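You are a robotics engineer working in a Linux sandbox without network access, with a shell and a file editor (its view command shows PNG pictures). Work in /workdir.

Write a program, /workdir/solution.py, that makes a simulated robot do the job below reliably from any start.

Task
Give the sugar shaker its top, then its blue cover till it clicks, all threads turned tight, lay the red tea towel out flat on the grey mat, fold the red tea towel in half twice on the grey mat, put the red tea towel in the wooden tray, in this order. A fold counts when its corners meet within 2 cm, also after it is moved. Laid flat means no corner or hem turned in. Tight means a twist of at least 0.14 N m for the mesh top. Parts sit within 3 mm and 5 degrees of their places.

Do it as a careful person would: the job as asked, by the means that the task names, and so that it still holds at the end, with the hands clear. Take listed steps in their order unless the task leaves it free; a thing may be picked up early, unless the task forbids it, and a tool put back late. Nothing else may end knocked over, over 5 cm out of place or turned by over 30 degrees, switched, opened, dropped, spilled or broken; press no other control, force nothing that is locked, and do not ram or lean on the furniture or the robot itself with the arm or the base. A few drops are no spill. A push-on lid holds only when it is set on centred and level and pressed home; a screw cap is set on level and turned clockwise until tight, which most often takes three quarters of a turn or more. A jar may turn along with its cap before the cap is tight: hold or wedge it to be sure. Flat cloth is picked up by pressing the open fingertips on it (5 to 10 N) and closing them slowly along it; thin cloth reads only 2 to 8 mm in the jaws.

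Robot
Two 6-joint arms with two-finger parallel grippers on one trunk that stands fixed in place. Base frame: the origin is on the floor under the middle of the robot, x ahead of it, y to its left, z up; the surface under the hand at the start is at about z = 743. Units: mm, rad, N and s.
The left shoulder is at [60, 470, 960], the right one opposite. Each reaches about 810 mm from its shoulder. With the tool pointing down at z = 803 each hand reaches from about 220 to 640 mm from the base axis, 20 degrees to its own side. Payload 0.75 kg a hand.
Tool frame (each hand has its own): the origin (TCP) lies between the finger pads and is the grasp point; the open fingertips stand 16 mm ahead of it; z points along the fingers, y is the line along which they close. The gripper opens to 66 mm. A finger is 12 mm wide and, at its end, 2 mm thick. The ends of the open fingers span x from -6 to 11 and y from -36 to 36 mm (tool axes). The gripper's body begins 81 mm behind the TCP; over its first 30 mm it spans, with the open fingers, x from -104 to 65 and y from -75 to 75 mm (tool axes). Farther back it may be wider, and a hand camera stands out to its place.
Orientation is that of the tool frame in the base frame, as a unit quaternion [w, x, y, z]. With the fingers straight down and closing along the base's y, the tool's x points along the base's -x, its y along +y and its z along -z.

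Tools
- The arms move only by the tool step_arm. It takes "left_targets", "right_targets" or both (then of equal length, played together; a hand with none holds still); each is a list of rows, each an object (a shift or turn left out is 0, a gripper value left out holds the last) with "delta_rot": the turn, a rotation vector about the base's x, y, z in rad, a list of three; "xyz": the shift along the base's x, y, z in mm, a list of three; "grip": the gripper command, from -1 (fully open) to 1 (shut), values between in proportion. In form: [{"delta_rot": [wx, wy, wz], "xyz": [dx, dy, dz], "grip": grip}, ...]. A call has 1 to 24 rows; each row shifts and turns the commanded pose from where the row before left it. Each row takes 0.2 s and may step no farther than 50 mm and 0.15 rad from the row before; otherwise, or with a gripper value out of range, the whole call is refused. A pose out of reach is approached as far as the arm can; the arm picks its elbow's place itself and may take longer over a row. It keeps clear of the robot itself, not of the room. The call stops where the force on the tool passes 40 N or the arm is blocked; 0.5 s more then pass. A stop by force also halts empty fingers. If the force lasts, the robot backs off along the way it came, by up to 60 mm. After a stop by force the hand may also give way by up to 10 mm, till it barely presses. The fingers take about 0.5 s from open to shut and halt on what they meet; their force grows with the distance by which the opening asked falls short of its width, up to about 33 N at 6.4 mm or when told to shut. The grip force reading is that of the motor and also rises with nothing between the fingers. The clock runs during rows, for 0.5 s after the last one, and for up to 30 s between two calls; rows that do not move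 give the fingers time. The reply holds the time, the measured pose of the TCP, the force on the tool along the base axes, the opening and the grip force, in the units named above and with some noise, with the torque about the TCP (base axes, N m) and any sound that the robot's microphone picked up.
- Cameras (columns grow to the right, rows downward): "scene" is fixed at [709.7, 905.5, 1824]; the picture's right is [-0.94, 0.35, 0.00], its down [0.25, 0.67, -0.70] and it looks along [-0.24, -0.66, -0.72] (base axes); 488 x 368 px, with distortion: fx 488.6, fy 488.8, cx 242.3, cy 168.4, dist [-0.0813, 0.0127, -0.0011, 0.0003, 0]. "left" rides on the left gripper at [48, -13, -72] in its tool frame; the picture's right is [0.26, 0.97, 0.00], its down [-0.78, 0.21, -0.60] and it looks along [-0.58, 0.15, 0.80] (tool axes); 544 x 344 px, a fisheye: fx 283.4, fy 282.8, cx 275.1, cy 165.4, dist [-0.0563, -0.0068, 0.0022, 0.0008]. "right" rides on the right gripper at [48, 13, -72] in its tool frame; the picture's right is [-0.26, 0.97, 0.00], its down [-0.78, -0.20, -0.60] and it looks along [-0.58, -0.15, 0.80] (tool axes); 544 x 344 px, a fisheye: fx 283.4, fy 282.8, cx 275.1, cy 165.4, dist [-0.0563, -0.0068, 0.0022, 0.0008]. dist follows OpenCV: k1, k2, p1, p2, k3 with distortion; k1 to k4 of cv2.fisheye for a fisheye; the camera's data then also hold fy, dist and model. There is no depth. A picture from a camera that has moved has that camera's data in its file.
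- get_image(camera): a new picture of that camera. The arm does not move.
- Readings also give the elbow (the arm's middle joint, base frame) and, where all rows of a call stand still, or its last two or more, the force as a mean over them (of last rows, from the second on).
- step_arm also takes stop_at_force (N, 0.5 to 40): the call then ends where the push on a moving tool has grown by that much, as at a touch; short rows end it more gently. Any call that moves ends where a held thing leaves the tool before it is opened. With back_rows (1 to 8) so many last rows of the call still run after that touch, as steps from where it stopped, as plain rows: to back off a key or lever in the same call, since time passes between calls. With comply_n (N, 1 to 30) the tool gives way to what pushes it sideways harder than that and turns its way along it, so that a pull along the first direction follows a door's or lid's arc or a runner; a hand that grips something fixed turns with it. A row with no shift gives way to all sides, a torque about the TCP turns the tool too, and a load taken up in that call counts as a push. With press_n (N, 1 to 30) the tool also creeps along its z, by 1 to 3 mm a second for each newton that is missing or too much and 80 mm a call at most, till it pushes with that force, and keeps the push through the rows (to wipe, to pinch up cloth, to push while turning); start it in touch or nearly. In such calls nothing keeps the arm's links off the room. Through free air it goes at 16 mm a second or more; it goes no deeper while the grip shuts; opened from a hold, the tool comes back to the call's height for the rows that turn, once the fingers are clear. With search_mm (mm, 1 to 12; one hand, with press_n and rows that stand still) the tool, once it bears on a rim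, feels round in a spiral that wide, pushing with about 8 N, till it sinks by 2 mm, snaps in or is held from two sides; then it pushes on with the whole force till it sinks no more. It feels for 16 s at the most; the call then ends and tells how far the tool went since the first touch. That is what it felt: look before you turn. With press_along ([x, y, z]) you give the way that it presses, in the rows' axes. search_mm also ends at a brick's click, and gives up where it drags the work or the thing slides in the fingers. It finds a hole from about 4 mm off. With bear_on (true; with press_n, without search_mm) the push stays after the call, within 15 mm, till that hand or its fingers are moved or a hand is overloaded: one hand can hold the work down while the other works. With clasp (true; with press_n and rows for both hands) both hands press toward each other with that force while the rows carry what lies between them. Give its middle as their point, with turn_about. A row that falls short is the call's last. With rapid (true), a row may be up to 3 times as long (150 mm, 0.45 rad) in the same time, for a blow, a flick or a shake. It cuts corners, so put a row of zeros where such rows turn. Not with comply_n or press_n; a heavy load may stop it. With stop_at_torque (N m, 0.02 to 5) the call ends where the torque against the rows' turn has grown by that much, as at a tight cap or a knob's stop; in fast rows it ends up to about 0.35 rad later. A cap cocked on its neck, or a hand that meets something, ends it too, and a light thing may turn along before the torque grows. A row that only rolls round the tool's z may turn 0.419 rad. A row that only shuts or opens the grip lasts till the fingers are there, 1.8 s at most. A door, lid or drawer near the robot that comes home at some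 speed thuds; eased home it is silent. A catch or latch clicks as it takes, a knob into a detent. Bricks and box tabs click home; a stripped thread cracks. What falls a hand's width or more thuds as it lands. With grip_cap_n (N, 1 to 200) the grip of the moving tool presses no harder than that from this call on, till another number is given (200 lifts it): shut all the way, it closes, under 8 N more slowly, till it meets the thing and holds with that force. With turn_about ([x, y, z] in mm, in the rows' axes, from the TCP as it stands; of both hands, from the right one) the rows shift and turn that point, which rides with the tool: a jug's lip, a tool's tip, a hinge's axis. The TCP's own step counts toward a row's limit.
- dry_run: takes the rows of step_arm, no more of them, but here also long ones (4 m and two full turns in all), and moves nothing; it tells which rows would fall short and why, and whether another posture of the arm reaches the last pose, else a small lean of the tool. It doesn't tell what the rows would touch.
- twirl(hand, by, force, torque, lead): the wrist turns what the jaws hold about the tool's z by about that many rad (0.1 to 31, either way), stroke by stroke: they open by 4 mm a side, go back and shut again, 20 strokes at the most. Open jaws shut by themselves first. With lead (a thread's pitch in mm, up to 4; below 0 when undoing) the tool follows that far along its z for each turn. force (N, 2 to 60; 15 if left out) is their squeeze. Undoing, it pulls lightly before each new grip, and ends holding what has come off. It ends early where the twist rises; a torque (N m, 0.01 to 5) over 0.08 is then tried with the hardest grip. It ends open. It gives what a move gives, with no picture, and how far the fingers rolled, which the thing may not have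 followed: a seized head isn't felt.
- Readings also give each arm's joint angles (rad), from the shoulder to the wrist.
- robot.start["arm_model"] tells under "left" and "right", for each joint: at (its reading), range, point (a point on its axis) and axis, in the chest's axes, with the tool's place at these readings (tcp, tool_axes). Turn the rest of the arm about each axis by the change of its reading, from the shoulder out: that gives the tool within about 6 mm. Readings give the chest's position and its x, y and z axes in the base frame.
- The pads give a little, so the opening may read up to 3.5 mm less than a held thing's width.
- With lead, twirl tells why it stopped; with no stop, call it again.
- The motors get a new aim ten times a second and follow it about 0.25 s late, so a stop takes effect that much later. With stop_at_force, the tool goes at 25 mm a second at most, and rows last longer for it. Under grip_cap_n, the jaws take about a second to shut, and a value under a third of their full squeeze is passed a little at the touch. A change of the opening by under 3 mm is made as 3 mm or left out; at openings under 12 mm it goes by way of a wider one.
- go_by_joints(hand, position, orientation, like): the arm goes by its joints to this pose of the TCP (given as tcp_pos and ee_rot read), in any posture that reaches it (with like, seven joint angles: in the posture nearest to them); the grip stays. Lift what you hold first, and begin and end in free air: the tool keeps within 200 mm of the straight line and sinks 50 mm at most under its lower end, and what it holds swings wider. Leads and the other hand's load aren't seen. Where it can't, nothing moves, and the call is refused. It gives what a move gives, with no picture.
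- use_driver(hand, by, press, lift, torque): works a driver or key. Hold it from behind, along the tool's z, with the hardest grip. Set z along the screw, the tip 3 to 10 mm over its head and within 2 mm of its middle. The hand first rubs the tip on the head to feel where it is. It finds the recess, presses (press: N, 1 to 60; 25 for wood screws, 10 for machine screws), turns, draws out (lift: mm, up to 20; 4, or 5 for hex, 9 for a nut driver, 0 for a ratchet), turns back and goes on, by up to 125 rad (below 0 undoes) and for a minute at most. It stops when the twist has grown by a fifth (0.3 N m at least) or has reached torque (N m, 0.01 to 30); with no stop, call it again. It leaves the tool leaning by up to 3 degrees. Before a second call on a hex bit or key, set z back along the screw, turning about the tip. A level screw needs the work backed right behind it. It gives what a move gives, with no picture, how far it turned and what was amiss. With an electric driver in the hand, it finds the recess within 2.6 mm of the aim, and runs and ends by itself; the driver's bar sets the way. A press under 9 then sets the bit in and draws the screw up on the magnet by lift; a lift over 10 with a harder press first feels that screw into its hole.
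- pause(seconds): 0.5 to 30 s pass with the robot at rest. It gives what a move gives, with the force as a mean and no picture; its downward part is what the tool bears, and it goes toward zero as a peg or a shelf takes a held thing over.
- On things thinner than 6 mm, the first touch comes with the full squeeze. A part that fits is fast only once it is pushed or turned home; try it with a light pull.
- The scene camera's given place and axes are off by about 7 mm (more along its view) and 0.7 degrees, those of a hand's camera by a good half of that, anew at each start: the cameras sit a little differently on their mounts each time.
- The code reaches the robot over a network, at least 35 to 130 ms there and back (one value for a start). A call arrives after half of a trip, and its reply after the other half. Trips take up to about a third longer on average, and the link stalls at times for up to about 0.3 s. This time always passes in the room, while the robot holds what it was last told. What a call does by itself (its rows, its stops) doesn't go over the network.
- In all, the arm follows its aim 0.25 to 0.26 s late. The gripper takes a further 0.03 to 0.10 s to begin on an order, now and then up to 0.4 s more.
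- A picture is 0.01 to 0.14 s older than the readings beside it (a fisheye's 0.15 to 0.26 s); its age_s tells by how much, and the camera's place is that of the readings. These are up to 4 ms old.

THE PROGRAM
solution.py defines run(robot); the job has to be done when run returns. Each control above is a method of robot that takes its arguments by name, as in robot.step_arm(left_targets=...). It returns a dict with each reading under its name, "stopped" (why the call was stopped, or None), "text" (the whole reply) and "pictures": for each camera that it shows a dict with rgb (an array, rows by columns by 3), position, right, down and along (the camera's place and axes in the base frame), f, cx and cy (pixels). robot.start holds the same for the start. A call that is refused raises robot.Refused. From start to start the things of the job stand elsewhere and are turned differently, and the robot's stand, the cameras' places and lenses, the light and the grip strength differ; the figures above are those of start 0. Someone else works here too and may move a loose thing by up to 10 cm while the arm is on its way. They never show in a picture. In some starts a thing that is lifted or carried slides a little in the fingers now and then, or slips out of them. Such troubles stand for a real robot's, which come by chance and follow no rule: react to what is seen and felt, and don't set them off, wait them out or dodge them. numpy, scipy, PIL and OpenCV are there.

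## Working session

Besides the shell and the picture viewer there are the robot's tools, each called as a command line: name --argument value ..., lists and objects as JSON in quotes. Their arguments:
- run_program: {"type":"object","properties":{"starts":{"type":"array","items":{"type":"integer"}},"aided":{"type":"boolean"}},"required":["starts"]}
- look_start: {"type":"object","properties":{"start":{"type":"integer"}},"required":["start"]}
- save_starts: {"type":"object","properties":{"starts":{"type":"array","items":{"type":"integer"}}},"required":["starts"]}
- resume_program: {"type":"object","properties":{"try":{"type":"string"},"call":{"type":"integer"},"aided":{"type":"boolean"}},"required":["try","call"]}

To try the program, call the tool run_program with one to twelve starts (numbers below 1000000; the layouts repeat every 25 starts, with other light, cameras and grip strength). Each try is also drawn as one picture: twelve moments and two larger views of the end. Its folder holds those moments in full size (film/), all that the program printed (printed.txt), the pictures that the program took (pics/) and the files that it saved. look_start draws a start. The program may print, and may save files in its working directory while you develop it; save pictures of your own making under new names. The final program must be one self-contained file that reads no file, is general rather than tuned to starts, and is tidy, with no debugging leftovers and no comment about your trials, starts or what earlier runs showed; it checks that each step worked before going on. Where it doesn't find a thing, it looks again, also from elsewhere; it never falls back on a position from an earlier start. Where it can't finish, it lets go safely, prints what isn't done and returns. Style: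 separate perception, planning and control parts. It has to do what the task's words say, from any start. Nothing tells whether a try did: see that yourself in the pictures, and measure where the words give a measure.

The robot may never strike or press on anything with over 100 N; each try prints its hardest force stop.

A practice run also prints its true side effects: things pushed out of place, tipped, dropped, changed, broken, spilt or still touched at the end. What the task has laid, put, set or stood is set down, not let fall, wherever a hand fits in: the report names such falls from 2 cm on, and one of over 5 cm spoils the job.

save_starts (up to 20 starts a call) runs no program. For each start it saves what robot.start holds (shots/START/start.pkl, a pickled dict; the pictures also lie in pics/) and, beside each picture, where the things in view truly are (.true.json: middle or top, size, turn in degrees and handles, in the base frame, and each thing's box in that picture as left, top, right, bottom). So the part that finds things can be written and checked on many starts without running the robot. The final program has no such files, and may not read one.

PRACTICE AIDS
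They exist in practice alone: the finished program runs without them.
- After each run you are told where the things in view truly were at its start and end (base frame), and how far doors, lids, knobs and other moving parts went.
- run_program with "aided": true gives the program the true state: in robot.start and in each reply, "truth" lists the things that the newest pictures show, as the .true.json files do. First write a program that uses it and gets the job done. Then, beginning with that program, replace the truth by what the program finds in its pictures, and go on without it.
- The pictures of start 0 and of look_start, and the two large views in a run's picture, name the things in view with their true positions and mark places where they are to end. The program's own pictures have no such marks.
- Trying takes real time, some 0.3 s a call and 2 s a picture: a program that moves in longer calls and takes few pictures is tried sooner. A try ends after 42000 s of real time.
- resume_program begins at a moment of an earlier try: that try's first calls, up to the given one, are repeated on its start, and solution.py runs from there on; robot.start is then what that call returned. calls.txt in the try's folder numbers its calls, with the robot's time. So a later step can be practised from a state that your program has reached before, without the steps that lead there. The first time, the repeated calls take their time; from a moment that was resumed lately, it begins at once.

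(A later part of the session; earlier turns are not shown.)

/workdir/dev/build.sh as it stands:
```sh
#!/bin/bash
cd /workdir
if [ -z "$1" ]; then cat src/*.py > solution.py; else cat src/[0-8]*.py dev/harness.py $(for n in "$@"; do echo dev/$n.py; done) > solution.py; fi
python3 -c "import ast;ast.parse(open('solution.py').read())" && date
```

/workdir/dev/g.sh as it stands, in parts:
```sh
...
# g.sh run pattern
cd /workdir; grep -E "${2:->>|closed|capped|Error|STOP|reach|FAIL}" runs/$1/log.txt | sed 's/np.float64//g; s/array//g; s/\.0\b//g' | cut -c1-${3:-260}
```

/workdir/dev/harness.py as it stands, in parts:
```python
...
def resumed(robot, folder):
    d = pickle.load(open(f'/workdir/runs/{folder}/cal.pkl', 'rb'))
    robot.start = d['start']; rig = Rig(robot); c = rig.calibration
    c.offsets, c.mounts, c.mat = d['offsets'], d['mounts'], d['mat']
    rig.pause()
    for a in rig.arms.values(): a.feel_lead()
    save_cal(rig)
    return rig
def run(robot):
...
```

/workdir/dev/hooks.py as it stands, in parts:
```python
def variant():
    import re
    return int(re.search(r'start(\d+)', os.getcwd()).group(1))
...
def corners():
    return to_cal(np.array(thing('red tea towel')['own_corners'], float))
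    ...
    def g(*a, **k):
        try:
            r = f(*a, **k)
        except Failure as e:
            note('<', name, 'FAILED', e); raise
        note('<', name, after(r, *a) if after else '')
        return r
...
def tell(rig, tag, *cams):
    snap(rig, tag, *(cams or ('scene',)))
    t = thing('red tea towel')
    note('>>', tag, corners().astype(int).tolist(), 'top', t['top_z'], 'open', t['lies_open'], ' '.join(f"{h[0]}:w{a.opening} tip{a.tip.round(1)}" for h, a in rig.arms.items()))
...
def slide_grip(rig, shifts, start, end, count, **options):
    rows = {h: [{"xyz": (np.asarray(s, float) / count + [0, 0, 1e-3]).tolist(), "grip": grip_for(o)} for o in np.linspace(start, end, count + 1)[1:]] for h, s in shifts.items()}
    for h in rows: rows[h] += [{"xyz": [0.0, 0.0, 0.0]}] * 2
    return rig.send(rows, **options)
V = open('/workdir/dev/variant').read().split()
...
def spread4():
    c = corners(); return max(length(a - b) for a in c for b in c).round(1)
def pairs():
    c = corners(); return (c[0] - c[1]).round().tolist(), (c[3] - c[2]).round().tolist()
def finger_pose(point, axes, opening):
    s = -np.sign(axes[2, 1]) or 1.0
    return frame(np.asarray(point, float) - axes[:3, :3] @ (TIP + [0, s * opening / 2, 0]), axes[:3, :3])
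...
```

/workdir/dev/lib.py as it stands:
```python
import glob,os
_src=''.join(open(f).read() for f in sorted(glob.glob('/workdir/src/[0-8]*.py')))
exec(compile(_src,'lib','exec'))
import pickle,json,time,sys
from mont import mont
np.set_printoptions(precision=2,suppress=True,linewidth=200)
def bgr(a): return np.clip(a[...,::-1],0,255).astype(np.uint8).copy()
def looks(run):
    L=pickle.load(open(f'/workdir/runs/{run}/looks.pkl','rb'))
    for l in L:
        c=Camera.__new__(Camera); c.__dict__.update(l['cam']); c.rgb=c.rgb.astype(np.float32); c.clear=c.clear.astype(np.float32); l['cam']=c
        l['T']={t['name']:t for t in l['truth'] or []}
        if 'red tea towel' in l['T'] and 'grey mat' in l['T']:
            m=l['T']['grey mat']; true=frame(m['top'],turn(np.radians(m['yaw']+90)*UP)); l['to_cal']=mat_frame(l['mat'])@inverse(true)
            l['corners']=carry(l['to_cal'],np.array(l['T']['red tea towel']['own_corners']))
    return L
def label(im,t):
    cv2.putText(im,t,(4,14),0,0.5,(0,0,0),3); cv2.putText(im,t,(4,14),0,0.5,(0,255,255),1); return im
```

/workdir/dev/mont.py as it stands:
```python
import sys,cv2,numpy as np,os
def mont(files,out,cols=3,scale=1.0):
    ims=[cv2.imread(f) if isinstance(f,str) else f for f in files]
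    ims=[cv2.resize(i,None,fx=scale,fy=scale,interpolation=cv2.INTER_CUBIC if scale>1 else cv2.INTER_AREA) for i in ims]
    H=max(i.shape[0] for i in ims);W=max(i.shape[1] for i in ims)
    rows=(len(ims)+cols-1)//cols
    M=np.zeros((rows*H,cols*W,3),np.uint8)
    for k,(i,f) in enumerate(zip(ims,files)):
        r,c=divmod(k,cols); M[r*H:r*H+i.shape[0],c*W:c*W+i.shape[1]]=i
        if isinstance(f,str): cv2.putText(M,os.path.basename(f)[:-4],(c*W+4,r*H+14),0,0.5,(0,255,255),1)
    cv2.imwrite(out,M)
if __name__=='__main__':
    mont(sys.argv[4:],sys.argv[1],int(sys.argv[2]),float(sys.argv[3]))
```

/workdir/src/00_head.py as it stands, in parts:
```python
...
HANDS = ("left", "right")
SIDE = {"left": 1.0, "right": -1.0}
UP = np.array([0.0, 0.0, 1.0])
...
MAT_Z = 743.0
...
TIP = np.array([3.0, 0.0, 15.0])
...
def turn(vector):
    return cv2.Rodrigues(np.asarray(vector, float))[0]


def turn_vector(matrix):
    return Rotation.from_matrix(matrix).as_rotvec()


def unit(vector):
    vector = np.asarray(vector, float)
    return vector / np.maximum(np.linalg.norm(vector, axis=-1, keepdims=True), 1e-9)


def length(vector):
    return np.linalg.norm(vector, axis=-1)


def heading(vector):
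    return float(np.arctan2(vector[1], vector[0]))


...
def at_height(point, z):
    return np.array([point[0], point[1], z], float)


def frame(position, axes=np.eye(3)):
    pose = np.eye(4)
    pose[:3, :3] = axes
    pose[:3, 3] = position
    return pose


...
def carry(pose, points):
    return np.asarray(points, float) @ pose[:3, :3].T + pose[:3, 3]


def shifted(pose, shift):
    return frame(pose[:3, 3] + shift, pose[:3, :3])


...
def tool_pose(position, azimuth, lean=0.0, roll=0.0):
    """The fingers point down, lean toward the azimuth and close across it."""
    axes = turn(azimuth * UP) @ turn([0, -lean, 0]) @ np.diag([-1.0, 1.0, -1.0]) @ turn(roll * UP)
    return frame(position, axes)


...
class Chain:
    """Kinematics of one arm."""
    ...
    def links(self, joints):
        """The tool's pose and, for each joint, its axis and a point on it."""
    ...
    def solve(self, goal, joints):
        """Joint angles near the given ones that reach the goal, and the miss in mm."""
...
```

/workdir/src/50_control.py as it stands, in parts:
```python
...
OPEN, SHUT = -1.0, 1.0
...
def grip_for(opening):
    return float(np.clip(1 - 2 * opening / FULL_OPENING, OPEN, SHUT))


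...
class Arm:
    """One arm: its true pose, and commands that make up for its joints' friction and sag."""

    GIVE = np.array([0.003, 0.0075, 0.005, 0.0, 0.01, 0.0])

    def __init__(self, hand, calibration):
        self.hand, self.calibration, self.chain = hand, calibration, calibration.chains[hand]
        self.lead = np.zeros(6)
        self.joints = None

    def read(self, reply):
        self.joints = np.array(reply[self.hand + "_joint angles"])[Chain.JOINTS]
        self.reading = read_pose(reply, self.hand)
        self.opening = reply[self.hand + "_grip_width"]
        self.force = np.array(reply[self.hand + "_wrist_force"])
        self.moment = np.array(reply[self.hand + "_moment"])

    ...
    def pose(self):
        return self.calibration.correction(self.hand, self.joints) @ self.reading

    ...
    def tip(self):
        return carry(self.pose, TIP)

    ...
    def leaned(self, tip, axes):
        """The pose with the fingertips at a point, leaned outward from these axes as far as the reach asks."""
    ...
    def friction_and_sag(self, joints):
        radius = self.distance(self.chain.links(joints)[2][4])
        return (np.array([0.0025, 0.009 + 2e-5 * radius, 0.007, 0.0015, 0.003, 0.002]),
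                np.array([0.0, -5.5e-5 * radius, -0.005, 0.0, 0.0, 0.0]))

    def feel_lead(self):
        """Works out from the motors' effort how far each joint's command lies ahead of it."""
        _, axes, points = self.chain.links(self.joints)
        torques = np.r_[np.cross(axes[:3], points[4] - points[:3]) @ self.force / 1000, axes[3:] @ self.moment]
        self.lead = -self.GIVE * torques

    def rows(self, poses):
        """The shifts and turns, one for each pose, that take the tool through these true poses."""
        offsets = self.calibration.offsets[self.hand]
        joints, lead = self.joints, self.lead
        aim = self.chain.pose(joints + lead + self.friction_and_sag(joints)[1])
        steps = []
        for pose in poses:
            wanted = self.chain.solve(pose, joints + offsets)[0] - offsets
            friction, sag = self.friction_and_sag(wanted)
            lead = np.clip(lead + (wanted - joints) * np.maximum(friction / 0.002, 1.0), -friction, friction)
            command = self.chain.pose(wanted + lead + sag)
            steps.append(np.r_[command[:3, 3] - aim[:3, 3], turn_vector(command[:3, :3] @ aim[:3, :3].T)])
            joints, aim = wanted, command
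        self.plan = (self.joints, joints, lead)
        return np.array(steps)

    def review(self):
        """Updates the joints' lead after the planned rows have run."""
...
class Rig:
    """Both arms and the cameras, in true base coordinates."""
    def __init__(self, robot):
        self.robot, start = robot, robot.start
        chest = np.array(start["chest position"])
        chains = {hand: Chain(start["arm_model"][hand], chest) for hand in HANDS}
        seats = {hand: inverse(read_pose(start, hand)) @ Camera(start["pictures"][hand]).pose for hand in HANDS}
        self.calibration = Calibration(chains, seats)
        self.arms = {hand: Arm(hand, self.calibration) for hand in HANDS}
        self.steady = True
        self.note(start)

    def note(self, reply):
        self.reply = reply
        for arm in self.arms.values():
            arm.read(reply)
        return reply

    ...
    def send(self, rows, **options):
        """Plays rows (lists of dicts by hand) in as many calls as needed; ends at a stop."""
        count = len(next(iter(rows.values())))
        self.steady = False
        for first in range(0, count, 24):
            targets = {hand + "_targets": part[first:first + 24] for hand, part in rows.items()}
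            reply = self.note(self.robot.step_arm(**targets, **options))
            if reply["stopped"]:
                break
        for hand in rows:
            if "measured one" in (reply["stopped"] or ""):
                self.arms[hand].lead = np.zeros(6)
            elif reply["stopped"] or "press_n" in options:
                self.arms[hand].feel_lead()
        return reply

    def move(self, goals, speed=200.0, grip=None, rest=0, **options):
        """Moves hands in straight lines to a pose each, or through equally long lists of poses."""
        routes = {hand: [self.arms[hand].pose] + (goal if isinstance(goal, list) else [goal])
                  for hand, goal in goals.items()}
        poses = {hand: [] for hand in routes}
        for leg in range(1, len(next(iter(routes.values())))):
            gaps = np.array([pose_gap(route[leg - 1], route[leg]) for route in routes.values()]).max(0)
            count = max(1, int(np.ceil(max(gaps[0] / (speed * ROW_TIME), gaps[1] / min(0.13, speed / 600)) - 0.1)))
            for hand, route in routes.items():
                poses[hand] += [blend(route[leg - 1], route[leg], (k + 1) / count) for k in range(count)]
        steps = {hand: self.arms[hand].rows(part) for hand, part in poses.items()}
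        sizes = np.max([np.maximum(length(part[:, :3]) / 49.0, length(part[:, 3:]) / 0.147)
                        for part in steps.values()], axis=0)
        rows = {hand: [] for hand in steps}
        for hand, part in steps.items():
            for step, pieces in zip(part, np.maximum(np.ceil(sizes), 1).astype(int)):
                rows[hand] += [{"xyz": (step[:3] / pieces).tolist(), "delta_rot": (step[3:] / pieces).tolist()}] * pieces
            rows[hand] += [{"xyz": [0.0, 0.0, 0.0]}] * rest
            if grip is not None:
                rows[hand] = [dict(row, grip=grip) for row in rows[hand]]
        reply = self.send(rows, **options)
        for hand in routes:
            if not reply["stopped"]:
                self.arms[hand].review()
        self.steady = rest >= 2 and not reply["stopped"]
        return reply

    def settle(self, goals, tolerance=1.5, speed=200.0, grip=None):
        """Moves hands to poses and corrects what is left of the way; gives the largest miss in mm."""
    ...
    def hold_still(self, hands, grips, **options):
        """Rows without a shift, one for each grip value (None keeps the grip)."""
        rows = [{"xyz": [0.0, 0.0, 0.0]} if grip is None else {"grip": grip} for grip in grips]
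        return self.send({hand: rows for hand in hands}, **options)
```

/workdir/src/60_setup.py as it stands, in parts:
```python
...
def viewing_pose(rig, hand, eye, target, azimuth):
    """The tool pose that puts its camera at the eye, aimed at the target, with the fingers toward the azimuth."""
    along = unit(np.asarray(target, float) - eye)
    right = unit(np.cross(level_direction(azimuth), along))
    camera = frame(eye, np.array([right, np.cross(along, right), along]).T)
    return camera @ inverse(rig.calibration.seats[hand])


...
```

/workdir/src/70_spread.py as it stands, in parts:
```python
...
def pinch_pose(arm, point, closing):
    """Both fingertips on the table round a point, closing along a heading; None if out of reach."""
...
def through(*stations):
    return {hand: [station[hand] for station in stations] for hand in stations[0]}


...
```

View /workdir/view/a.png

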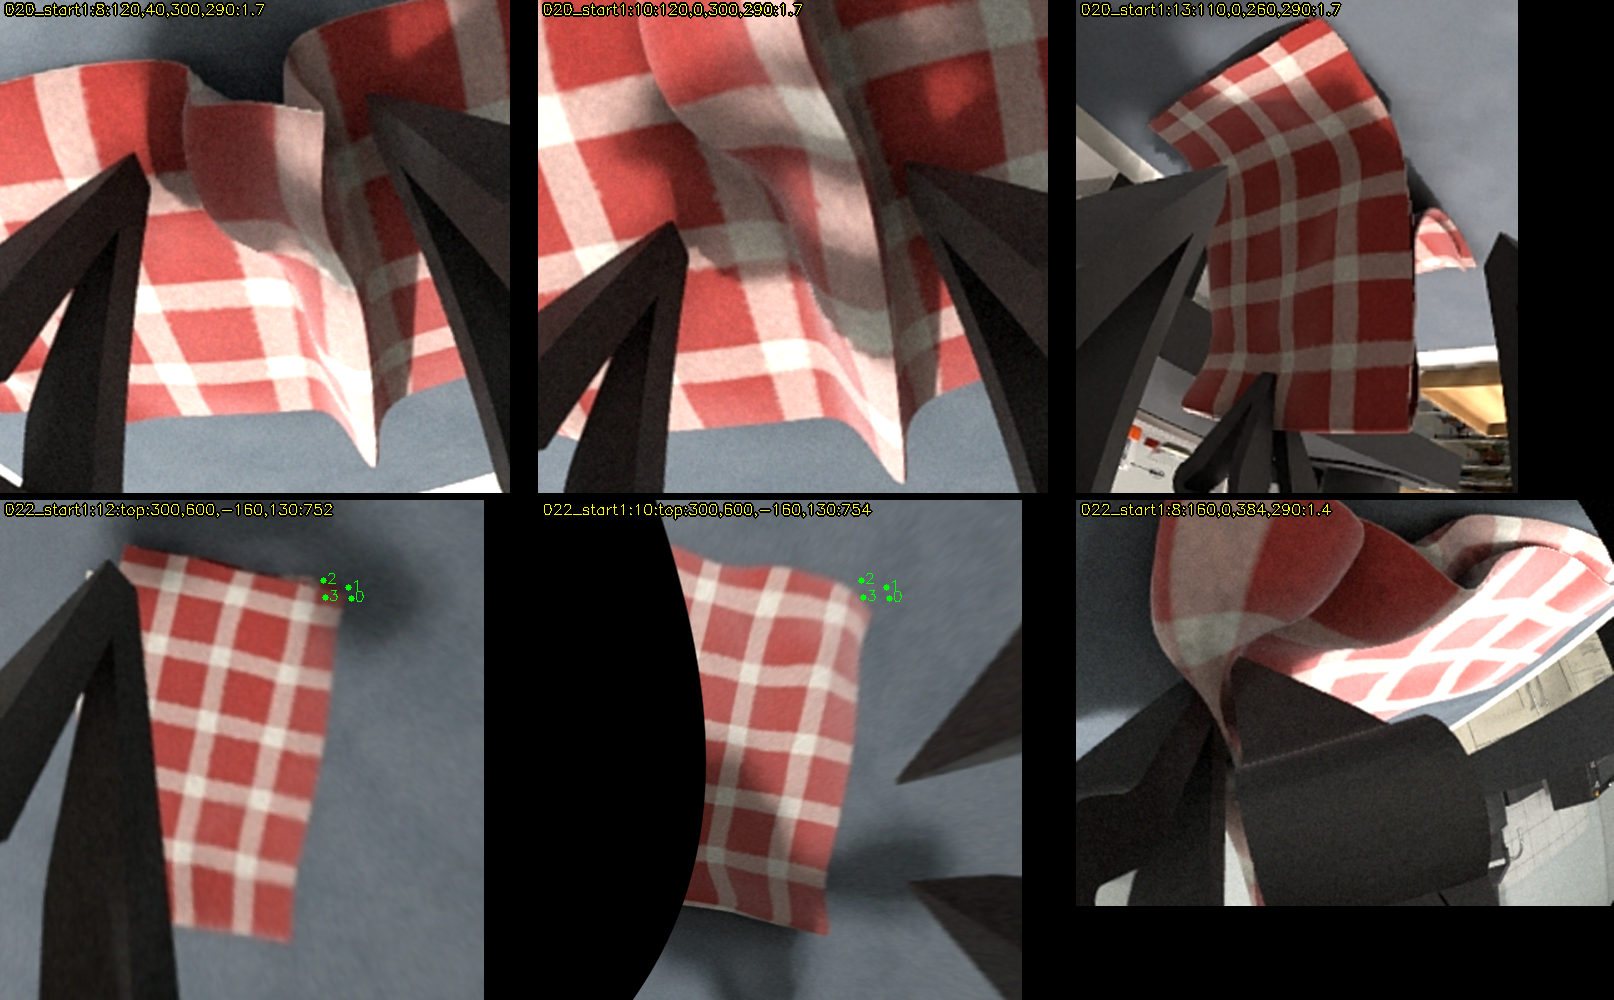

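```bash
cd /workdir; sed -n 4,26p runs/020_start1/log.txt | grep -E "step_arm|pause" | cut -c1-250
```

```text
[3 289s]    . step_arm  [14, 14] 3.8s l p[498.5, 117.5, 875.3] F[-9.6, 5.3, 5.3] M[-0.01, -0.2, 0.07] w61.6 g0.1 r p[334.7, 31.4, 799.1] F[-6.4, -12.7, 0.5] M[0.18, -0.03, -0.01] w62.0 g0.0 left hand out of reach, approached as far as the arm can: ro
[4 290s]    . step_arm  [3] 1.2s r p[336.1, 30.4, 775.8] F[-6.6, -11.5, 1.8] M[-0.15, 0.08, -0.02] w62.0 g0.0 
[5 291s]    . step_arm  [2] 2.1s r p[336.2, 30.1, 763.8] F[0.8, 3.1, 2.6] M[-0.17, 0.01, -0.05] w62.0 g0.0 
[6 292s]    . step_arm {'press_n': 8.0} [3] 6.0s r p[336.7, 31.1, 761.0] F[0.0, 1.6, 12.3] M[-0.45, 0.11, -0.01] w62.4 g1.1 
[7 298s]    . step_arm {'press_n': 8.0} [14] 43.3s r p[338.4, 32.1, 760.7] F[0.6, 0.4, 13.5] M[0.09, -0.03, 0.02] w3.6 g30.0 
[8 300s]    . step_arm  [3] 14.1s r p[338.1, 30.9, 760.9] F[-0.4, -1.2, 9.5] M[-0.1, 0.09, -0.01] w3.6 g29.9 
[9 301s]    . pause {'seconds': 0.5} [] 8.9s l p[501.6, 120.0, 880.4] F[-7.1, 3.0, 5.9] M[-0.05, -0.18, 0.12] w61.6 g0.0 r p[338.1, 30.9, 760.9] F[-0.1, -1.3, 8.9] M[-0.08, 0.1, 0.01] w3.6 g29.9 
[12 303s]    . step_arm  [6] 19.4s r p[343.5, 40.8, 811.5] F[-1.6, -2.1, -4.5] M[0.12, -0.03, -0.03] w3.6 g29.7 
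[15 305s]    . step_arm  [5] 13.2s r p[339.5, 32.8, 773.7] F[2.5, 3.6, 2.5] M[-0.19, 0.02, 0.0] w3.6 g30.6 
```

```bash
cd /workdir; cat > dev/m1.py <<'E'
def experiment(robot):
    rig = Rig(robot); rng = np.random.default_rng(variant()); D = []
    cmd = {h: rig.arms[h].reading.copy() for h in HANDS}
    def go(steps, tag, **o):
        n = int(max(np.ceil(max(length(s[:3]) / 30, length(s[3:]) / 0.1)) for s in steps.values())); n = max(n, 1)
        rows = {h + '_targets': [{'xyz': (s[:3] / n).tolist(), 'delta_rot': (s[3:] / n).tolist()}] * n + [{'xyz': [0., 0, 0]}] * 3 for h, s in steps.items()}
        r = rig.note(robot.step_arm(**rows, **o))
        for h, s in steps.items(): cmd[h] = frame(cmd[h][:3, 3] + s[:3], turn(s[3:]) @ cmd[h][:3, :3])
        D.append(dict(tag=tag, stopped=r['stopped'], **{h: dict(cmd=cmd[h], q=a.joints, pose=a.reading, F=a.force, M=a.moment) for h, a in rig.arms.items()}))
    def to(goals, tag): go({h: np.r_[g[:3, 3] - cmd[h][:3, 3], turn_vector(g[:3, :3] @ cmd[h][:3, :3].T)] for h, g in goals.items()}, tag)
    for k in range(8):
        base = {h: tool_pose([rng.uniform(300, 520), SIDE[h] * rng.uniform(150, 260), rng.uniform(880, 980)], -SIDE[h] * 0.5, rng.uniform(0, 0.4)) for h in HANDS}
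        to(base, 'free')
        for j in range(4): go({h: np.r_[rng.normal(0, 6, 3), rng.normal(0, 0.02, 3)] for h in HANDS}, 'free')
    for k, f in enumerate((4, 8, 15, 8)):
        place = {'left': [480 - 50 * k, 170, 0], 'right': [480 - 50 * k, -120, 0]}
        to({h: tool_pose(at_height(place[h], 830), -SIDE[h] * 0.5) for h in HANDS}, 'free')
        to({h: tool_pose(at_height(place[h], 785), -SIDE[h] * 0.5) for h in HANDS}, 'free')
        z = {h: np.zeros(6) for h in HANDS}
        for j in range(3): go(z, 'press', press_n=float(f))
        go(z, 'still'); go(z, 'still')
        go({h: np.r_[0, 0, 70., 0, 0, 0] for h in HANDS}, 'lift')
        go({h: np.r_[0, 0, -20., 0, 0, 0] for h in HANDS}, 'sink')
        for h in HANDS: cmd[h] = rig.arms[h].reading.copy()
    pickle.dump((D, {k: v for k, v in robot.start.items() if k != 'pictures'}), open('D.pkl', 'wb'))
E
dev/build.sh hooks m1
```

```text
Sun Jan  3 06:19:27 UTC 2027
```

run_program --starts '[1,2,3]'

```text
start 1: the program ran to its end; ended at 120 s after 76 calls; force stops 0; side effects: none; picture: runs/023_start1/film.png
truly, at the start (base frame, mm): shaker can middle [684.0, -273.0, 781.0], turned -67.0 degrees; mesh top middle [651.0, -395.0, 750.0], turned -125.0 degrees; blue cover middle [712.0, 243.0, 746.0], turned -71.0 degrees; red tea towel middle [428.0, 441.0, 762.0], its own corners [[390.0, 416.0, 742.0], [424.0, 328.0, 741.0], [496.0, 342.0, 770.0], [512.0, 543.0, 741.0]], 26% lying open; grey mat top [443.0, 40.0, 743.0], turned -90.0 degrees; linen tray top [411.0, -356.0, 745.0], turned -89.0 degrees; tea towel middle [68.0, 1048.0, 913.0], its own corners [[-46.0, 881.0, 911.0], [-41.0, 883.0, 913.0], [-43.0, 890.0, 914.0], [-42.0, 894.0, 916.0]], 26% lying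 open; wooden tray middle [411.0, -356.0, 752.0], turned -89.0 degrees
truly, at the end (base frame, mm): shaker can middle [684.0, -273.0, 781.0], turned -67.0 degrees; mesh top middle [651.0, -395.0, 750.0], turned -125.0 degrees; blue cover middle [712.0, 243.0, 746.0], turned -71.0 degrees; red tea towel middle [428.0, 441.0, 762.0], its own corners [[390.0, 416.0, 742.0], [424.0, 328.0, 741.0], [496.0, 342.0, 770.0], [512.0, 543.0, 741.0]], 26% lying open; grey mat top [443.0, 40.0, 743.0], turned -90.0 degrees; linen tray top [411.0, -356.0, 745.0], turned -89.0 degrees; wooden tray middle [411.0, -356.0, 752.0], turned -89.0 degrees

start 2: the program ran to its end; ended at 117 s after 76 calls; force stops 0; side effects: none; picture: runs/023_start2/film.png
truly, at the start (base frame, mm): shaker can middle [715.0, -313.0, 781.0], turned -80.0 degrees; mesh top middle [632.0, -450.0, 750.0], turned -73.0 degrees; blue cover middle [704.0, 202.0, 746.0], turned -128.0 degrees; red tea towel middle [428.0, 341.0, 762.0], its own corners [[390.0, 315.0, 742.0], [424.0, 227.0, 741.0], [496.0, 242.0, 770.0], [512.0, 443.0, 741.0]], 26% lying open; grey mat top [443.0, -60.0, 743.0], turned -90.0 degrees; linen tray top [414.0, -475.0, 745.0], turned -89.0 degrees; wooden tray middle [414.0, -475.0, 752.0], turned -89.0 degrees; tea towel middle [68.0, 948.0, 913.0], its own corners [[-46.0, 781.0, 911.0], [-41.0, 783.0, 913.0], [-42.0, 790.0, 914.0], [-42.0, 794.0, 916.0]], 26% lying open
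truly, at the end (base frame, mm): shaker can middle [715.0, -313.0, 781.0], turned -80.0 degrees; mesh top middle [632.0, -450.0, 750.0], turned -73.0 degrees; blue cover middle [704.0, 202.0, 746.0], turned -128.0 degrees; red tea towel middle [428.0, 341.0, 762.0], its own corners [[390.0, 315.0, 742.0], [424.0, 227.0, 741.0], [496.0, 242.0, 770.0], [512.0, 443.0, 741.0]], 26% lying open; grey mat top [443.0, -60.0, 743.0], turned -90.0 degrees; linen tray top [414.0, -475.0, 745.0], turned -89.0 degrees; wooden tray middle [414.0, -475.0, 752.0], turned -89.0 degrees; gingerbread leaflet middle [608.0, 289.0, 523.0], turned 0.0 degrees

start 3: the program ran to its end; ended at 115 s after 76 calls; force stops 0; side effects: none; picture: runs/023_start3/film.png
truly, at the start (base frame, mm): shaker can middle [628.0, -389.0, 781.0], turned -90.0 degrees; mesh top middle [660.0, -480.0, 750.0], turned -121.0 degrees; blue cover middle [703.0, 241.0, 746.0], turned -70.0 degrees; red tea towel middle [428.0, 341.0, 762.0], its own corners [[390.0, 315.0, 742.0], [424.0, 227.0, 741.0], [496.0, 242.0, 770.0], [512.0, 443.0, 741.0]], 26% lying open; grey mat top [443.0, -60.0, 743.0], turned -90.0 degrees; linen tray top [422.0, -446.0, 745.0], turned -89.0 degrees; tea towel middle [68.0, 948.0, 913.0], its own corners [[-46.0, 781.0, 911.0], [-41.0, 783.0, 913.0], [-42.0, 790.0, 914.0], [-42.0, 794.0, 916.0]], 26% lying open; wooden tray middle [422.0, -446.0, 752.0], turned -89.0 degrees
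truly, at the end (base frame, mm): shaker can middle [628.0, -389.0, 781.0], turned -90.0 degrees; mesh top middle [660.0, -480.0, 750.0], turned -121.0 degrees; blue cover middle [703.0, 241.0, 746.0], turned -70.0 degrees; red tea towel middle [428.0, 341.0, 762.0], its own corners [[390.0, 315.0, 742.0], [424.0, 227.0, 741.0], [496.0, 242.0, 770.0], [512.0, 443.0, 741.0]], 26% lying open; grey mat top [443.0, -60.0, 743.0], turned -90.0 degrees; linen tray top [422.0, -446.0, 745.0], turned -89.0 degrees; wooden tray middle [422.0, -446.0, 752.0], turned -89.0 degrees
```

```bash
cd /workdir/dev; cat > a6.py <<'E'
from lib import *
np.set_printoptions(precision=1)
for run in sorted(glob.glob('/workdir/runs/023_*')):
    D,S=pickle.load(open(run+'/D.pkl','rb'))
    for h in HANDS:
        ch=Chain(S['arm_model'][h],np.array(S['chest position']))
        def lt(d):
            d=d[h]; q=d['q']; P=ch.pose(q); goal=frame(P[:3,3]+d['cmd'][:3,3]-d['pose'][:3,3], d['cmd'][:3,:3]@d['pose'][:3,:3].T@P[:3,:3])
            e=ch.solve(goal,q)[0]-q; _,ax,pt=ch.links(q)
            full=np.cross(ax,P[:3,3]-pt)@d['F']/1000+ax@d['M']
            old=np.r_[np.cross(ax[:3],pt[4]-pt[:3])@d['F']/1000,ax[3:]@d['M']]
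            return e,full,old,length((pt[4]-pt[1])[:2])
        R=[lt(d) for d in D[:40]]
        E=np.array([r[0] for r in R]); rad=np.array([r[3] for r in R]); fits=[]
        for nm,k in (('full',1),('old',2)):
            T=np.array([r[k] for r in R]); s=''
            for j in range(6):
                A=np.c_[T[:,j],np.ones(len(T)),rad/1000] if j==1 else np.c_[T[:,j],np.ones(len(T))]; c=np.linalg.lstsq(A,E[:,j],rcond=None)[0]; s+=f" j{j}:{c*1000} r{np.std(E[:,j]-A@c)*1000:.1f}/{np.std(E[:,j])*1000:.1f}"
            print(run[-6:],h[0],nm,s)
        if h=='right':
          for i,d in enumerate(D):
            if d['tag']=='lift':
                print('   ',[ (x['tag'],x[h]['pose'][2,3].round(1),x[h]['F'].tolist()) for x in D[i-3:i+2]].__repr__().replace('np.float64',''))
E
python3 a6.py
```

```text
start1 l full  j0:[-5.2 -5.9] r3.6/3.8 j1:[  2.6 -56.4 130.1] r10.9/12.5 j2:[ -4.1 -10.1] r4.1/8.6 j3:[-12.3  19.9] r5.9/6.0 j4:[ 3.9 -1.9] r6.8/7.9 j5:[-53.8 -18. ] r8.1/8.3
start1 l old  j0:[-5.3 -6. ] r3.6/3.8 j1:[-13.5   3.7 -13.5] r5.1/12.5 j2:[-7.8 -9.8] r4.8/8.6 j3:[-3.3 20. ] r6.0/6.0 j4:[-23.4  -1.6] r6.6/7.9 j5:[-53.8 -18. ] r8.1/8.3
start1 r full  j0:[-5.5 -4.8] r2.3/3.0 j1:[ -0.1 -43.  106.1] r10.9/13.0 j2:[-3.4 -6. ] r4.8/9.4 j3:[-0.1 15.8] r5.1/5.1 j4:[ 2.2 -1.2] r5.5/6.3 j5:[ 31.7 -14.2] r6.9/6.9
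start1 r old  j0:[-7.1 -4.8] r2.3/3.0 j1:[-14.   14.5 -40.9] r3.3/13.0 j2:[-7.5 -6.1] r5.1/9.4 j3:[-44.2  16.4] r4.8/5.1 j4:[-26.2  -1.3] r4.9/6.3 j5:[ 30.5 -14.2] r6.9/6.9
    [('press', (758.6), [-2.5, -3.1, 10.9]), ('still', (758.6), [-3.7, -3.3, 10.2]), ('still', (758.6), [-3.1, -2.9, 11.2]), ('lift', (796.8), [1.7, 0.9, -3.7]), ('sink', (796.8), [0.5, 1.5, 0.7])]
    [('press', (759.3), [-5.7, -5.0, 13.8]), ('still', (759.3), [-5.8, -4.5, 13.0]), ('still', (759.3), [-4.9, -4.5, 15.1]), ('lift', (795.6), [-1.1, -1.0, -3.9]), ('sink', (795.7), [-0.5, 0.1, 1.5])]
    [('press', (759.3), [-3.6, -3.4, 19.9]), ('still', (759.3), [-4.1, -2.1, 18.8]), ('still', (759.3), [-4.2, -1.9, 18.5]), ('lift', (800.0), [-1.0, -0.5, -4.3]), ('sink', (800.2), [-0.4, 0.9, 1.8])]
    [('press', (759.6), [-3.0, -4.6, 17.2]), ('still', (759.6), [-2.4, -4.6, 17.1]), ('still', (759.6), [-3.2, -4.5, 17.7]), ('lift', (801.0), [-0.5, -1.4, -4.7]), ('sink', (801.3), [-0.3, 0.5, 2.0])]
start2 l full  j0:[-2.8 -6.3] r2.1/2.3 j1:[  1.2 -44.3  94.8] r13.6/14.0 j2:[-3.4  4.1] r4.5/8.2 j3:[-10.   22.3] r3.9/4.1 j4:[  1.8 -13.6] r6.7/7.0 j5:[-101.8  -14.7] r6.0/6.3
start2 l old  j0:[-3.6 -6.3] r2.1/2.3 j1:[-12.7   9.2 -22.8] r4.1/14.0 j2:[-7.2  4.6] r5.1/8.2 j3:[-11.8  22.3] r4.0/4.1 j4:[-22.8 -13.4] r5.7/7.0 j5:[-102.7  -14.7] r5.9/6.3
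start2 r full  j0:[-5.9 -7.1] r3.1/3.4 j1:[ -2.9 -16.7  36.4] r15.5/15.7 j2:[-3.5 -3.5] r4.3/8.0 j3:[-2.2 20.4] r4.9/4.9 j4:[  1.9 -11.4] r4.9/5.4 j5:[ -5.2 -18.3] r6.6/6.6
start2 r old  j0:[-6.5 -7.2] r3.1/3.4 j1:[-15.2  24.7 -63.7] r4.3/15.7 j2:[-7.6 -3.2] r4.5/8.0 j3:[-33.7  20.6] r4.6/4.9 j4:[-21.5 -11.1] r4.4/5.4 j5:[ -7.2 -18.3] r6.6/6.6
    [('press', (759.3), [-4.5, -4.1, 10.6]), ('still', (759.3), [-2.2, -2.6, 10.4]), ('still', (759.3), [-2.9, -2.6, 11.4]), ('lift', (795.2), [-1.2, 0.2, -3.5]), ('sink', (793.2), [3.6, 2.8, 1.0])]
    [('press', (758.7), [-3.1, -4.5, 7.7]), ('still', (758.7), [-3.6, -4.1, 8.2]), ('still', (758.7), [-3.7, -4.3, 7.8]), ('lift', (799.4), [0.9, -0.3, -3.8]), ('sink', (799.3), [-0.2, -0.8, 0.6])]
    [('press', (758.5), [-2.9, -6.1, 17.6]), ('still', (758.5), [-3.3, -5.7, 18.1]), ('still', (758.5), [-2.5, -5.1, 17.6]), ('lift', (801.1), [0.5, -1.1, -4.3]), ('sink', (800.8), [1.5, 0.9, 1.0])]
    [('press', (758.6), [-3.3, -5.5, 15.3]), ('still', (758.6), [-2.9, -6.2, 15.6]), ('still', (758.6), [-3.0, -4.7, 16.1]), ('lift', (801.0), [0.9, 0.1, -4.7]), ('sink', (800.8), [0.6, -0.6, 3.1])]
start3 l full  j0:[-6.9 -4.9] r2.6/3.2 j1:[ -2.1 -93.2 252.9] r13.2/15.7 j2:[-3.7 -6.9] r5.3/8.9 j3:[ 6.3 16.8] r5.1/5.1 j4:[ 2.7 -5.3] r5.7/6.4 j5:[  8.4 -13.3] r7.1/7.1
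start3 l old  j0:[-8.1 -4.9] r2.4/3.2 j1:[-14.2  -5.4  23.4] r4.4/15.7 j2:[-6.9 -6.5] r6.0/8.9 j3:[-51.3  17. ] r4.7/5.1 j4:[-18.4  -5.4] r5.2/6.4 j5:[  8.1 -13.3] r7.1/7.1
start3 r full  j0:[-4.9 -9.5] r2.7/3.1 j1:[  1.6 -63.  148.3] r12.3/13.4 j2:[-3.6 -0.4] r4.4/8.1 j3:[ 8.5 21.4] r4.8/4.9 j4:[ 3.3 -8. ] r5.1/6.1 j5:[ 49.4 -22.3] r6.8/6.9
start3 r old  j0:[-5.9 -9.5] r2.7/3.1 j1:[-14.8   0.6 -13.7] r4.7/13.4 j2:[-7.6  0. ] r4.0/8.1 j3:[-39.1  21.2] r4.6/4.9 j4:[-26.1  -7.8] r4.1/6.1 j5:[ 49.3 -22.3] r6.8/6.9
    [('press', (759.6), [-4.1, -2.4, 11.3]), ('still', (759.6), [-3.5, -3.0, 10.4]), ('still', (759.6), [-3.9, -3.8, 10.0]), ('lift', (797.0), [-0.5, -0.8, -4.5]), ('sink', (795.6), [1.7, 1.5, 1.4])]
    [('press', (759.0), [-3.8, -5.3, 11.3]), ('still', (759.0), [-3.9, -5.6, 11.2]), ('still', (759.0), [-2.9, -4.8, 11.6]), ('lift', (797.7), [0.0, -0.5, -3.3]), ('sink', (796.8), [3.2, 2.5, 1.2])]
    [('press', (758.7), [-2.6, -5.8, 19.3]), ('still', (758.7), [-3.1, -4.7, 18.2]), ('still', (758.7), [-2.8, -5.1, 18.1]), ('lift', (802.0), [-0.6, 0.7, -5.0]), ('sink', (801.7), [1.4, 1.7, 2.9])]
    [('press', (758.9), [-2.9, -4.2, 15.5]), ('still', (758.9), [-2.8, -4.8, 15.7]), ('still', (758.9), [-2.2, -5.2, 17.2]), ('lift', (802.7), [-0.5, -0.2, -4.6]), ('sink', (801.7), [-1.0, -0.7, 2.7])]
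```

```bash
cd /workdir/dev; cat > a7.py <<'E'
from lib import *
np.set_printoptions(precision=1)
G=np.array([0.0125,0.0125,0.0125,0.0,0.025,0.0])
for run in sorted(glob.glob('/workdir/runs/023_*')):
    D,S=pickle.load(open(run+'/D.pkl','rb'))
    for h in HANDS:
        ch=Chain(S['arm_model'][h],np.array(S['chest position']))
        def est(d):
            d=d[h]; q=d['q']; _,ax,pt=ch.links(q)
            old=np.r_[np.cross(ax[:3],pt[4]-pt[:3])@d['F']/1000,ax[3:]@d['M']]
            return d['pose'][:3,3]+ch.pose(q-G*old)[:3,3]-ch.pose(q)[:3,3]
        E=np.array([d[h]['cmd'][:3,3]-est(d) for d in D[:42]])
        print(run[-6:],h[0],'free: cmd-est mean',E.mean(0),'sd',E.std(0))
        for i,d in enumerate(D):
            if d['tag']=='lift':
                c=(est(d)-[0,0,70]+est(D[i+1])-[0,0,50])/2+E.mean(0); p=D[i-1][h]['pose'][:3,3]
                print('    cmd-actual before lift',c-p,' by force',est(D[i-1])+E.mean(0)-p,' before press',est(D[i-6])+E.mean(0)-p)
E
python3 a7.py
```

```text
start1 l free: cmd-est mean [ 2.5 -2.6  4. ] sd [1.8 1.4 3.2]
    cmd-actual before lift [ 2.6  1.4 -8.4]  by force [-16.9  13.  -38.1]  before press [-3.5  1.5 20.4]
    cmd-actual before lift [ -1.9  -2.8 -10.6]  by force [-34.4  27.  -62.3]  before press [-2.6  2.  26.7]
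    cmd-actual before lift [-1.   1.8 -8.5]  by force [-24.   21.5 -45. ]  before press [-2.2  4.3 19.9]
    cmd-actual before lift [-0.  -0.8 -7.4]  by force [-14.4  17.4 -31.5]  before press [-2.7  0.1 25.1]
start1 r free: cmd-est mean [1.4 1.7 2.6] sd [1.9 1.8 3.1]
    cmd-actual before lift [ -0.7  -1.2 -12.5]  by force [-18.7 -14.1 -45.5]  before press [-4.6 -1.7 18. ]
    cmd-actual before lift [ -0.3  -1.5 -15.9]  by force [-22.  -20.3 -53. ]  before press [-1.2 -2.3 25.2]
    cmd-actual before lift [ -0.5  -3.1 -12. ]  by force [-23.1 -32.  -56.8]  before press [-3.8 -4.9 25. ]
    cmd-actual before lift [ -0.7  -0.6 -11.4]  by force [-19.3 -24.1 -46.2]  before press [-2.5 -3.2 23.1]
start2 l free: cmd-est mean [ 0.3 -1.5 -1.1] sd [1.7 1.6 3.4]
    cmd-actual before lift [ -3.7  -0.3 -16.3]  by force [-13.7   8.4 -31.8]  before press [-3.5  2.9 19.2]
    cmd-actual before lift [ -1.2   1.7 -17.1]  by force [-22.2  16.3 -47. ]  before press [-6.3  3.  18. ]
    cmd-actual before lift [ -2.6  -0.4 -12.6]  by force [-28.3  20.5 -49.4]  before press [-6.6  3.1 17.6]
    cmd-actual before lift [ -0.8   1.1 -10.7]  by force [-21.7  21.2 -39.7]  before press [-4.5  4.3 16.9]
start2 r free: cmd-est mean [2.  2.3 1.6] sd [1.7 1.3 3.6]
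    cmd-actual before lift [ -0.  -1. -18.]  by force [-19.2 -15.1 -47.7]  before press [-3.8 -0.3 17.7]
    cmd-actual before lift [ -1.3   2.5 -11.2]  by force [ -9.9  -6.3 -26.6]  before press [-6.  -1.6 22.9]
    cmd-actual before lift [ -2.    1.7 -10.2]  by force [-28.1 -24.5 -54.2]  before press [-6.3  0.3 24.5]
    cmd-actual before lift [ -1.9   0.7 -13.7]  by force [-18.  -21.7 -42.2]  before press [-2.4 -2.2 23.8]
start3 l free: cmd-est mean [ 1.5 -2.5  0.6] sd [1.9 1.7 3.5]
    cmd-actual before lift [ -1.9   0.5 -13. ]  by force [-16.5   8.6 -35. ]  before press [-2.4  5.3 17.5]
    cmd-actual before lift [ -2.7  -2.6 -16.2]  by force [-23.1  12.5 -44.2]  before press [-4.7  3.  22. ]
    cmd-actual before lift [-1.3  0.3 -9.3]  by force [-29.2  22.3 -50.2]  before press [-3.8  4.3 20.3]
    cmd-actual before lift [ -1.6   0.  -11.6]  by force [-18.2  15.9 -34.8]  before press [-5.3  3.3 19.5]
start3 r free: cmd-est mean [1.2 0.8 2.3] sd [1.5 1.7 3.5]
    cmd-actual before lift [ -0.4  -1.8 -13.8]  by force [-16.8 -12.4 -40.9]  before press [-2.1 -4.4 18.4]
    cmd-actual before lift [ -2.2   1.1 -15.6]  by force [-19.5 -12.2 -40.3]  before press [-3.3 -1.6 25.8]
    cmd-actual before lift [ -0.2  -2.8 -11.1]  by force [-29.1 -26.9 -54.9]  before press [-2.1 -3.6 29.5]
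    cmd-actual before lift [ -0.7  -2.6 -11.2]  by force [-21.9 -23.8 -44.7]  before press [-3.2 -4.4 22.7]
```

```bash
cd /workdir/dev; cat > a8.py <<'E'
from lib import *
np.set_printoptions(precision=1)
ALL=[]
for run in sorted(glob.glob('/workdir/runs/023_*')):
    D,S=pickle.load(open(run+'/D.pkl','rb'))
    for h in HANDS:
        ch=Chain(S['arm_model'][h],np.array(S['chest position'])); R=[]
        for a,b in zip(D[:41],D[1:42]):
            d=b[h]; q=d['q']; P=ch.pose(q); goal=frame(P[:3,3]+d['cmd'][:3,3]-d['pose'][:3,3], d['cmd'][:3,:3]@d['pose'][:3,:3].T@P[:3,:3])
            e=ch.solve(goal,q)[0]-q; pt=ch.links(q)[2]
            R.append((e,q-a[h]['q'],length((pt[4]-pt[1])[:2])))
        E=np.array([r[0] for r in R]); M=np.array([r[1] for r in R]); rad=np.array([r[2] for r in R]); s=''
        for j in range(6):
            m=np.abs(M[:,j])>0.004; A=np.c_[np.ones(len(E)),np.sign(M[:,j])][m]; c=np.linalg.lstsq(A,E[m,j],rcond=None)[0]; s+=f" j{j}:{c*1000} r{np.std(E[m,j]-A@c)*1000:.1f}"
        print(run[-6:],h[0],s); ALL.append((E,M,rad))
E,M,rad=[np.concatenate(x) for x in zip(*ALL)]
for j in (1,2):
    m=np.abs(M[:,j])>0.004; s=np.sign(M[:,j]); A=np.c_[np.ones(len(E)),rad/1000,s,s*rad/1000][m]; c=np.linalg.lstsq(A,E[m,j],rcond=None)[0]; print(j,c*1000,np.std(E[m,j]-A@c)*1000,rad.mean())
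E
python3 a8.py
```

```text
start1 l  j0:[-6.6  2.7] r3.1 j1:[-4.9 14.9] r3.1 j2:[-11.   8.] r5.2 j3:[20.1  1.1] r5.7 j4:[-1.6  4.7] r6.9 j5:[-17.6  -0.3] r8.3
start1 r  j0:[-5.   2.4] r1.9 j1:[-4.4 14.4] r3.8 j2:[-8.6  8.8] r7.0 j3:[16.4  2.1] r4.9 j4:[-0.1  3.2] r6.2 j5:[-14.7   2.4] r6.6
start2 l  j0:[-6.3  2. ] r1.3 j1:[-3.9 17.5] r3.2 j2:[2.1 5.9] r6.4 j3:[22.5  1.4] r4.1 j4:[-12.8   3.7] r6.4 j5:[-14.4   2.9] r5.5
start2 r  j0:[-6.9  3. ] r1.8 j1:[-4.2 17.5] r4.5 j2:[-5.1  7.3] r5.3 j3:[21.1  2.4] r4.3 j4:[-10.2   2.9] r5.3 j5:[-18.6   2.9] r6.0
start3 l  j0:[-5.1  2.2] r2.3 j1:[-1.2 17.8] r2.8 j2:[-8.5  7.6] r7.3 j3:[16.8  1.4] r4.9 j4:[-4.1  4.2] r6.0 j5:[-14.1   3. ] r6.3
start3 r  j0:[-8.7  2.4] r2.4 j1:[-8.5 13.8] r3.5 j2:[-0.3  7.3] r4.2 j3:[21.   1.9] r4.7 j4:[-7.5  4.6] r4.2 j5:[-22.    2.5] r6.4
1 [  9.  -36.9   6.5  28. ] 4.350527895132716 394.93771428519017
2 [ 11.6 -41.6   4.2   6.4] 7.347274633631403 394.93771428519017
```

```bash
cd /workdir; python3 - <<'E'
import re
p='src/50_control.py'; s=open(p).read()
s=s.replace('''    GIVE = np.array([0.003, 0.0075, 0.005, 0.0, 0.01, 0.0])

''','')
a=s.index('    def feel_lead(self):'); b=s.index('    def rows(self, poses):')
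s=s[:a]+'''    def rebase(self):
        """Notes that the robot has set its commanded pose to the measured one."""
        self.lead = -self.friction_and_sag(self.joints)[1]

'''+s[b:]
s=s.replace('''        for hand in rows:
            if "measured one" in (reply["stopped"] or ""):
                self.arms[hand].lead = np.zeros(6)
            elif reply["stopped"] or "press_n" in options:
                self.arms[hand].feel_lead()
''','''        if reply["stopped"] or "press_n" in options:
            for hand in rows:
                self.arms[hand].rebase()
''')
s=s.replace('''            if not reply["stopped"]:
                self.arms[hand].review()''','''            if not reply["stopped"] and "press_n" not in options:
                self.arms[hand].review()''')
open(p,'w').write(s)
p='dev/harness.py'; s=open(p).read()
s=s.replace("for a in rig.arms.values(): a.feel_lead()","""for a in rig.arms.values():
        _, axes, points = a.chain.links(a.joints)
        a.lead = np.clip(-np.array([0.008, 0.0125, 0.009, 0, 0.02, 0]) * np.r_[np.cross(axes[:3], points[4] - points[:3]) @ a.force / 1000, axes[3:] @ a.moment], -0.025, 0.025)""")
open(p,'w').write(s)
E
grep -h "STOP" runs/02[01]*/log.txt | cut -c1-900 | tail -3
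cat > dev/g5.py <<'E'
def experiment(robot):
    rig = resumed(robot, '009_start1'); note('variant', V)
    tell(rig, 'start'); c = corners()
    X, Y = np.eye(3)[:2]; arms = rig.arms; h = 'right'; arm = arms[h]
    op, force, inset, lift = map(float, V[:4])
    le, ri = c[c[:, 1] > c[:, 1].mean()].mean(0), c[c[:, 1] < c[:, 1].mean()].mean(0); way = unit(at_height(le - ri, 0))
    mid = (le + ri) / 2
    pose = shifted(pinch_pose(arm, mid - inset * X, heading(way)), 2 * UP)
    watch = viewing_pose(rig, 'left', np.array([330, 250, 900.]), np.array([330, -60, 830.]), -1.6)
    rig.move({'left': watch, h: shifted(pose, 40 * UP)}, grip=grip_for(op))
    rig.settle({h: shifted(pose, 12 * UP)}, tolerance=2.0, speed=120.0); tell(rig, 'ridge', h)
    rig.move({h: pose}, speed=60.0)
    rig.hold_still([h], [None] * 2, press_n=force); z0 = arm.tip[2]
    slide_grip(rig, {h: np.zeros(3)}, op, 0, 10, press_n=force); w = arm.opening
    rig.hold_still([h], [grip_for(w + 4), SHUT, None]); note('closed', w, arm.opening, rig.reply[h + '_grasp_force'])
    tell(rig, 'ridge', h); note('>> pairs', pairs())
    a = arm.tip; ax = arm.pose[:3, :3]
    def st(x, z):
        return {h: arm.leaned([x, a[1], z0 + z], frame(a, ax))}
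    if lift:
        rig.move(st(a[0], lift), speed=60.0, rest=2); tell(rig, 'ridge', h); note('>> pairs', pairs())
    rig.move(st(a[0], 8), speed=60.0)
    rig.hold_still([h], [grip_for(50)]); tell(rig, 'ridge', h); note('>> pairs', pairs())
    xm = mid[0] - 68
    rig.settle(st(xm, 5), speed=60.0); tell(rig, 'ridge', h)
    rig.hold_still([h], [SHUT, None]); note('closed', arm.opening, rig.reply[h + '_grasp_force']); tell(rig, 'ridge', h); note('>> pairs', pairs())
    rig.move(st(xm, 220), speed=120.0, rest=2); tell(rig, 'top', 'left'); note('>> spread', spread4())
    ax = turn(np.pi / 2 * UP) @ arm.pose[:3, :3]; y = -60.0
    def st(x, z, tilt=0.0):
        return {h: arm.leaned([x, y, MAT_Z + z], frame(a, turn(Y * tilt) @ ax))}
    rig.move(through(st(215, 220), st(215, 90), st(350, 60, 0.3), st(440, 50, 0.4), st(480, 25, 0.5)), speed=130.0)
    rig.settle(st(490, 10, 0.5), speed=80.0, tolerance=4.0)
    p = arm.pose; low = carry(p, TIP + [0, -np.sign(p[2, 1]) * arm.opening / 2, 0])
    q = finger_pose(low, p, 24.0)
    rig.move({h: q}, grip=grip_for(24), speed=40.0, rest=2)
    rig.move({h: [shifted(q, 30 * X + 5 * UP), shifted(q, 20 * X + 80 * UP)]}, speed=80.0, rest=2); tell(rig, 'placed', 'right'); note('>> spread', spread4())
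E
echo "62 8 124 25" > dev/variant; dev/build.sh hooks g5
```

```text
[12 335s]    . step_arm  [4] 8.7s r p[378.4, -102.9, 780.3] F[0.2, 0.8, 5.0] M[-0.77, 0.25, 0.01] w3.2 g30.2 stops so far: 1, the hardest at 48 N stopped in row 2 (right hand): the force on the tool passed its limit at 48 N (the readings are from after the stop); the commanded pose is now the measured one STOP:stopped in row 2 (right hand): the force on the tool passed its limit at 48 N (the readings are from after the stop); the commanded pose is now the measured one
[14 337s]    . step_arm  [4] 10.3s r p[378.9, -102.6, 780.1] F[1.4, 0.0, 3.1] M[-0.58, 0.19, -0.02] w3.2 g29.9 stops so far: 2, the hardest at 48 N stopped in row 2 (right hand): the force on the tool passed its limit at 43 N (the readings are from after the stop); the commanded pose is now the measured one STOP:stopped in row 2 (right hand): the force on the tool passed its limit at 43 N (the readings are from after the stop); the commanded pose is now the measured one
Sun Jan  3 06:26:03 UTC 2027
```

resume_program --try "014_start1" --call 174 --aided true

```text
start 1: the program ran to its end; ended at 335 s after 31 calls; force stops 0; side effects: none; picture: runs/024_start1/film.png
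truly, at the start (base frame, mm): shaker can middle [684.0, -273.0, 781.0], turned -67.0 degrees; mesh top middle [651.0, -395.0, 750.0], turned -125.0 degrees; blue cover middle [712.0, 243.0, 746.0], turned -71.0 degrees; red tea towel middle [428.0, 441.0, 762.0], its own corners [[390.0, 416.0, 742.0], [424.0, 328.0, 741.0], [496.0, 342.0, 770.0], [512.0, 543.0, 741.0]], 26% lying open; grey mat top [443.0, 40.0, 743.0], turned -90.0 degrees; linen tray top [411.0, -356.0, 745.0], turned -89.0 degrees; tea towel middle [68.0, 1048.0, 913.0], its own corners [[-46.0, 881.0, 911.0], [-41.0, 883.0, 913.0], [-43.0, 890.0, 914.0], [-42.0, 894.0, 916.0]], 26% lying open; wooden tray middle [411.0, -356.0, 752.0], turned -89.0 degrees
truly, at the end (base frame, mm): shaker can middle [684.0, -273.0, 781.0], turned -67.0 degrees; mesh top middle [651.0, -395.0, 750.0], turned -125.0 degrees; blue cover middle [712.0, 243.0, 746.0], turned -71.0 degrees; red tea towel middle [377.0, -70.0, 755.0], its own corners [[271.0, -53.0, 746.0], [240.0, -78.0, 745.0], [265.0, -122.0, 743.0], [283.0, -83.0, 744.0]], 28% lying open; grey mat top [443.0, 40.0, 743.0], turned -90.0 degrees; linen tray top [411.0, -356.0, 745.0], turned -89.0 degrees; wooden tray middle [411.0, -356.0, 752.0], turned -89.0 degrees
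```

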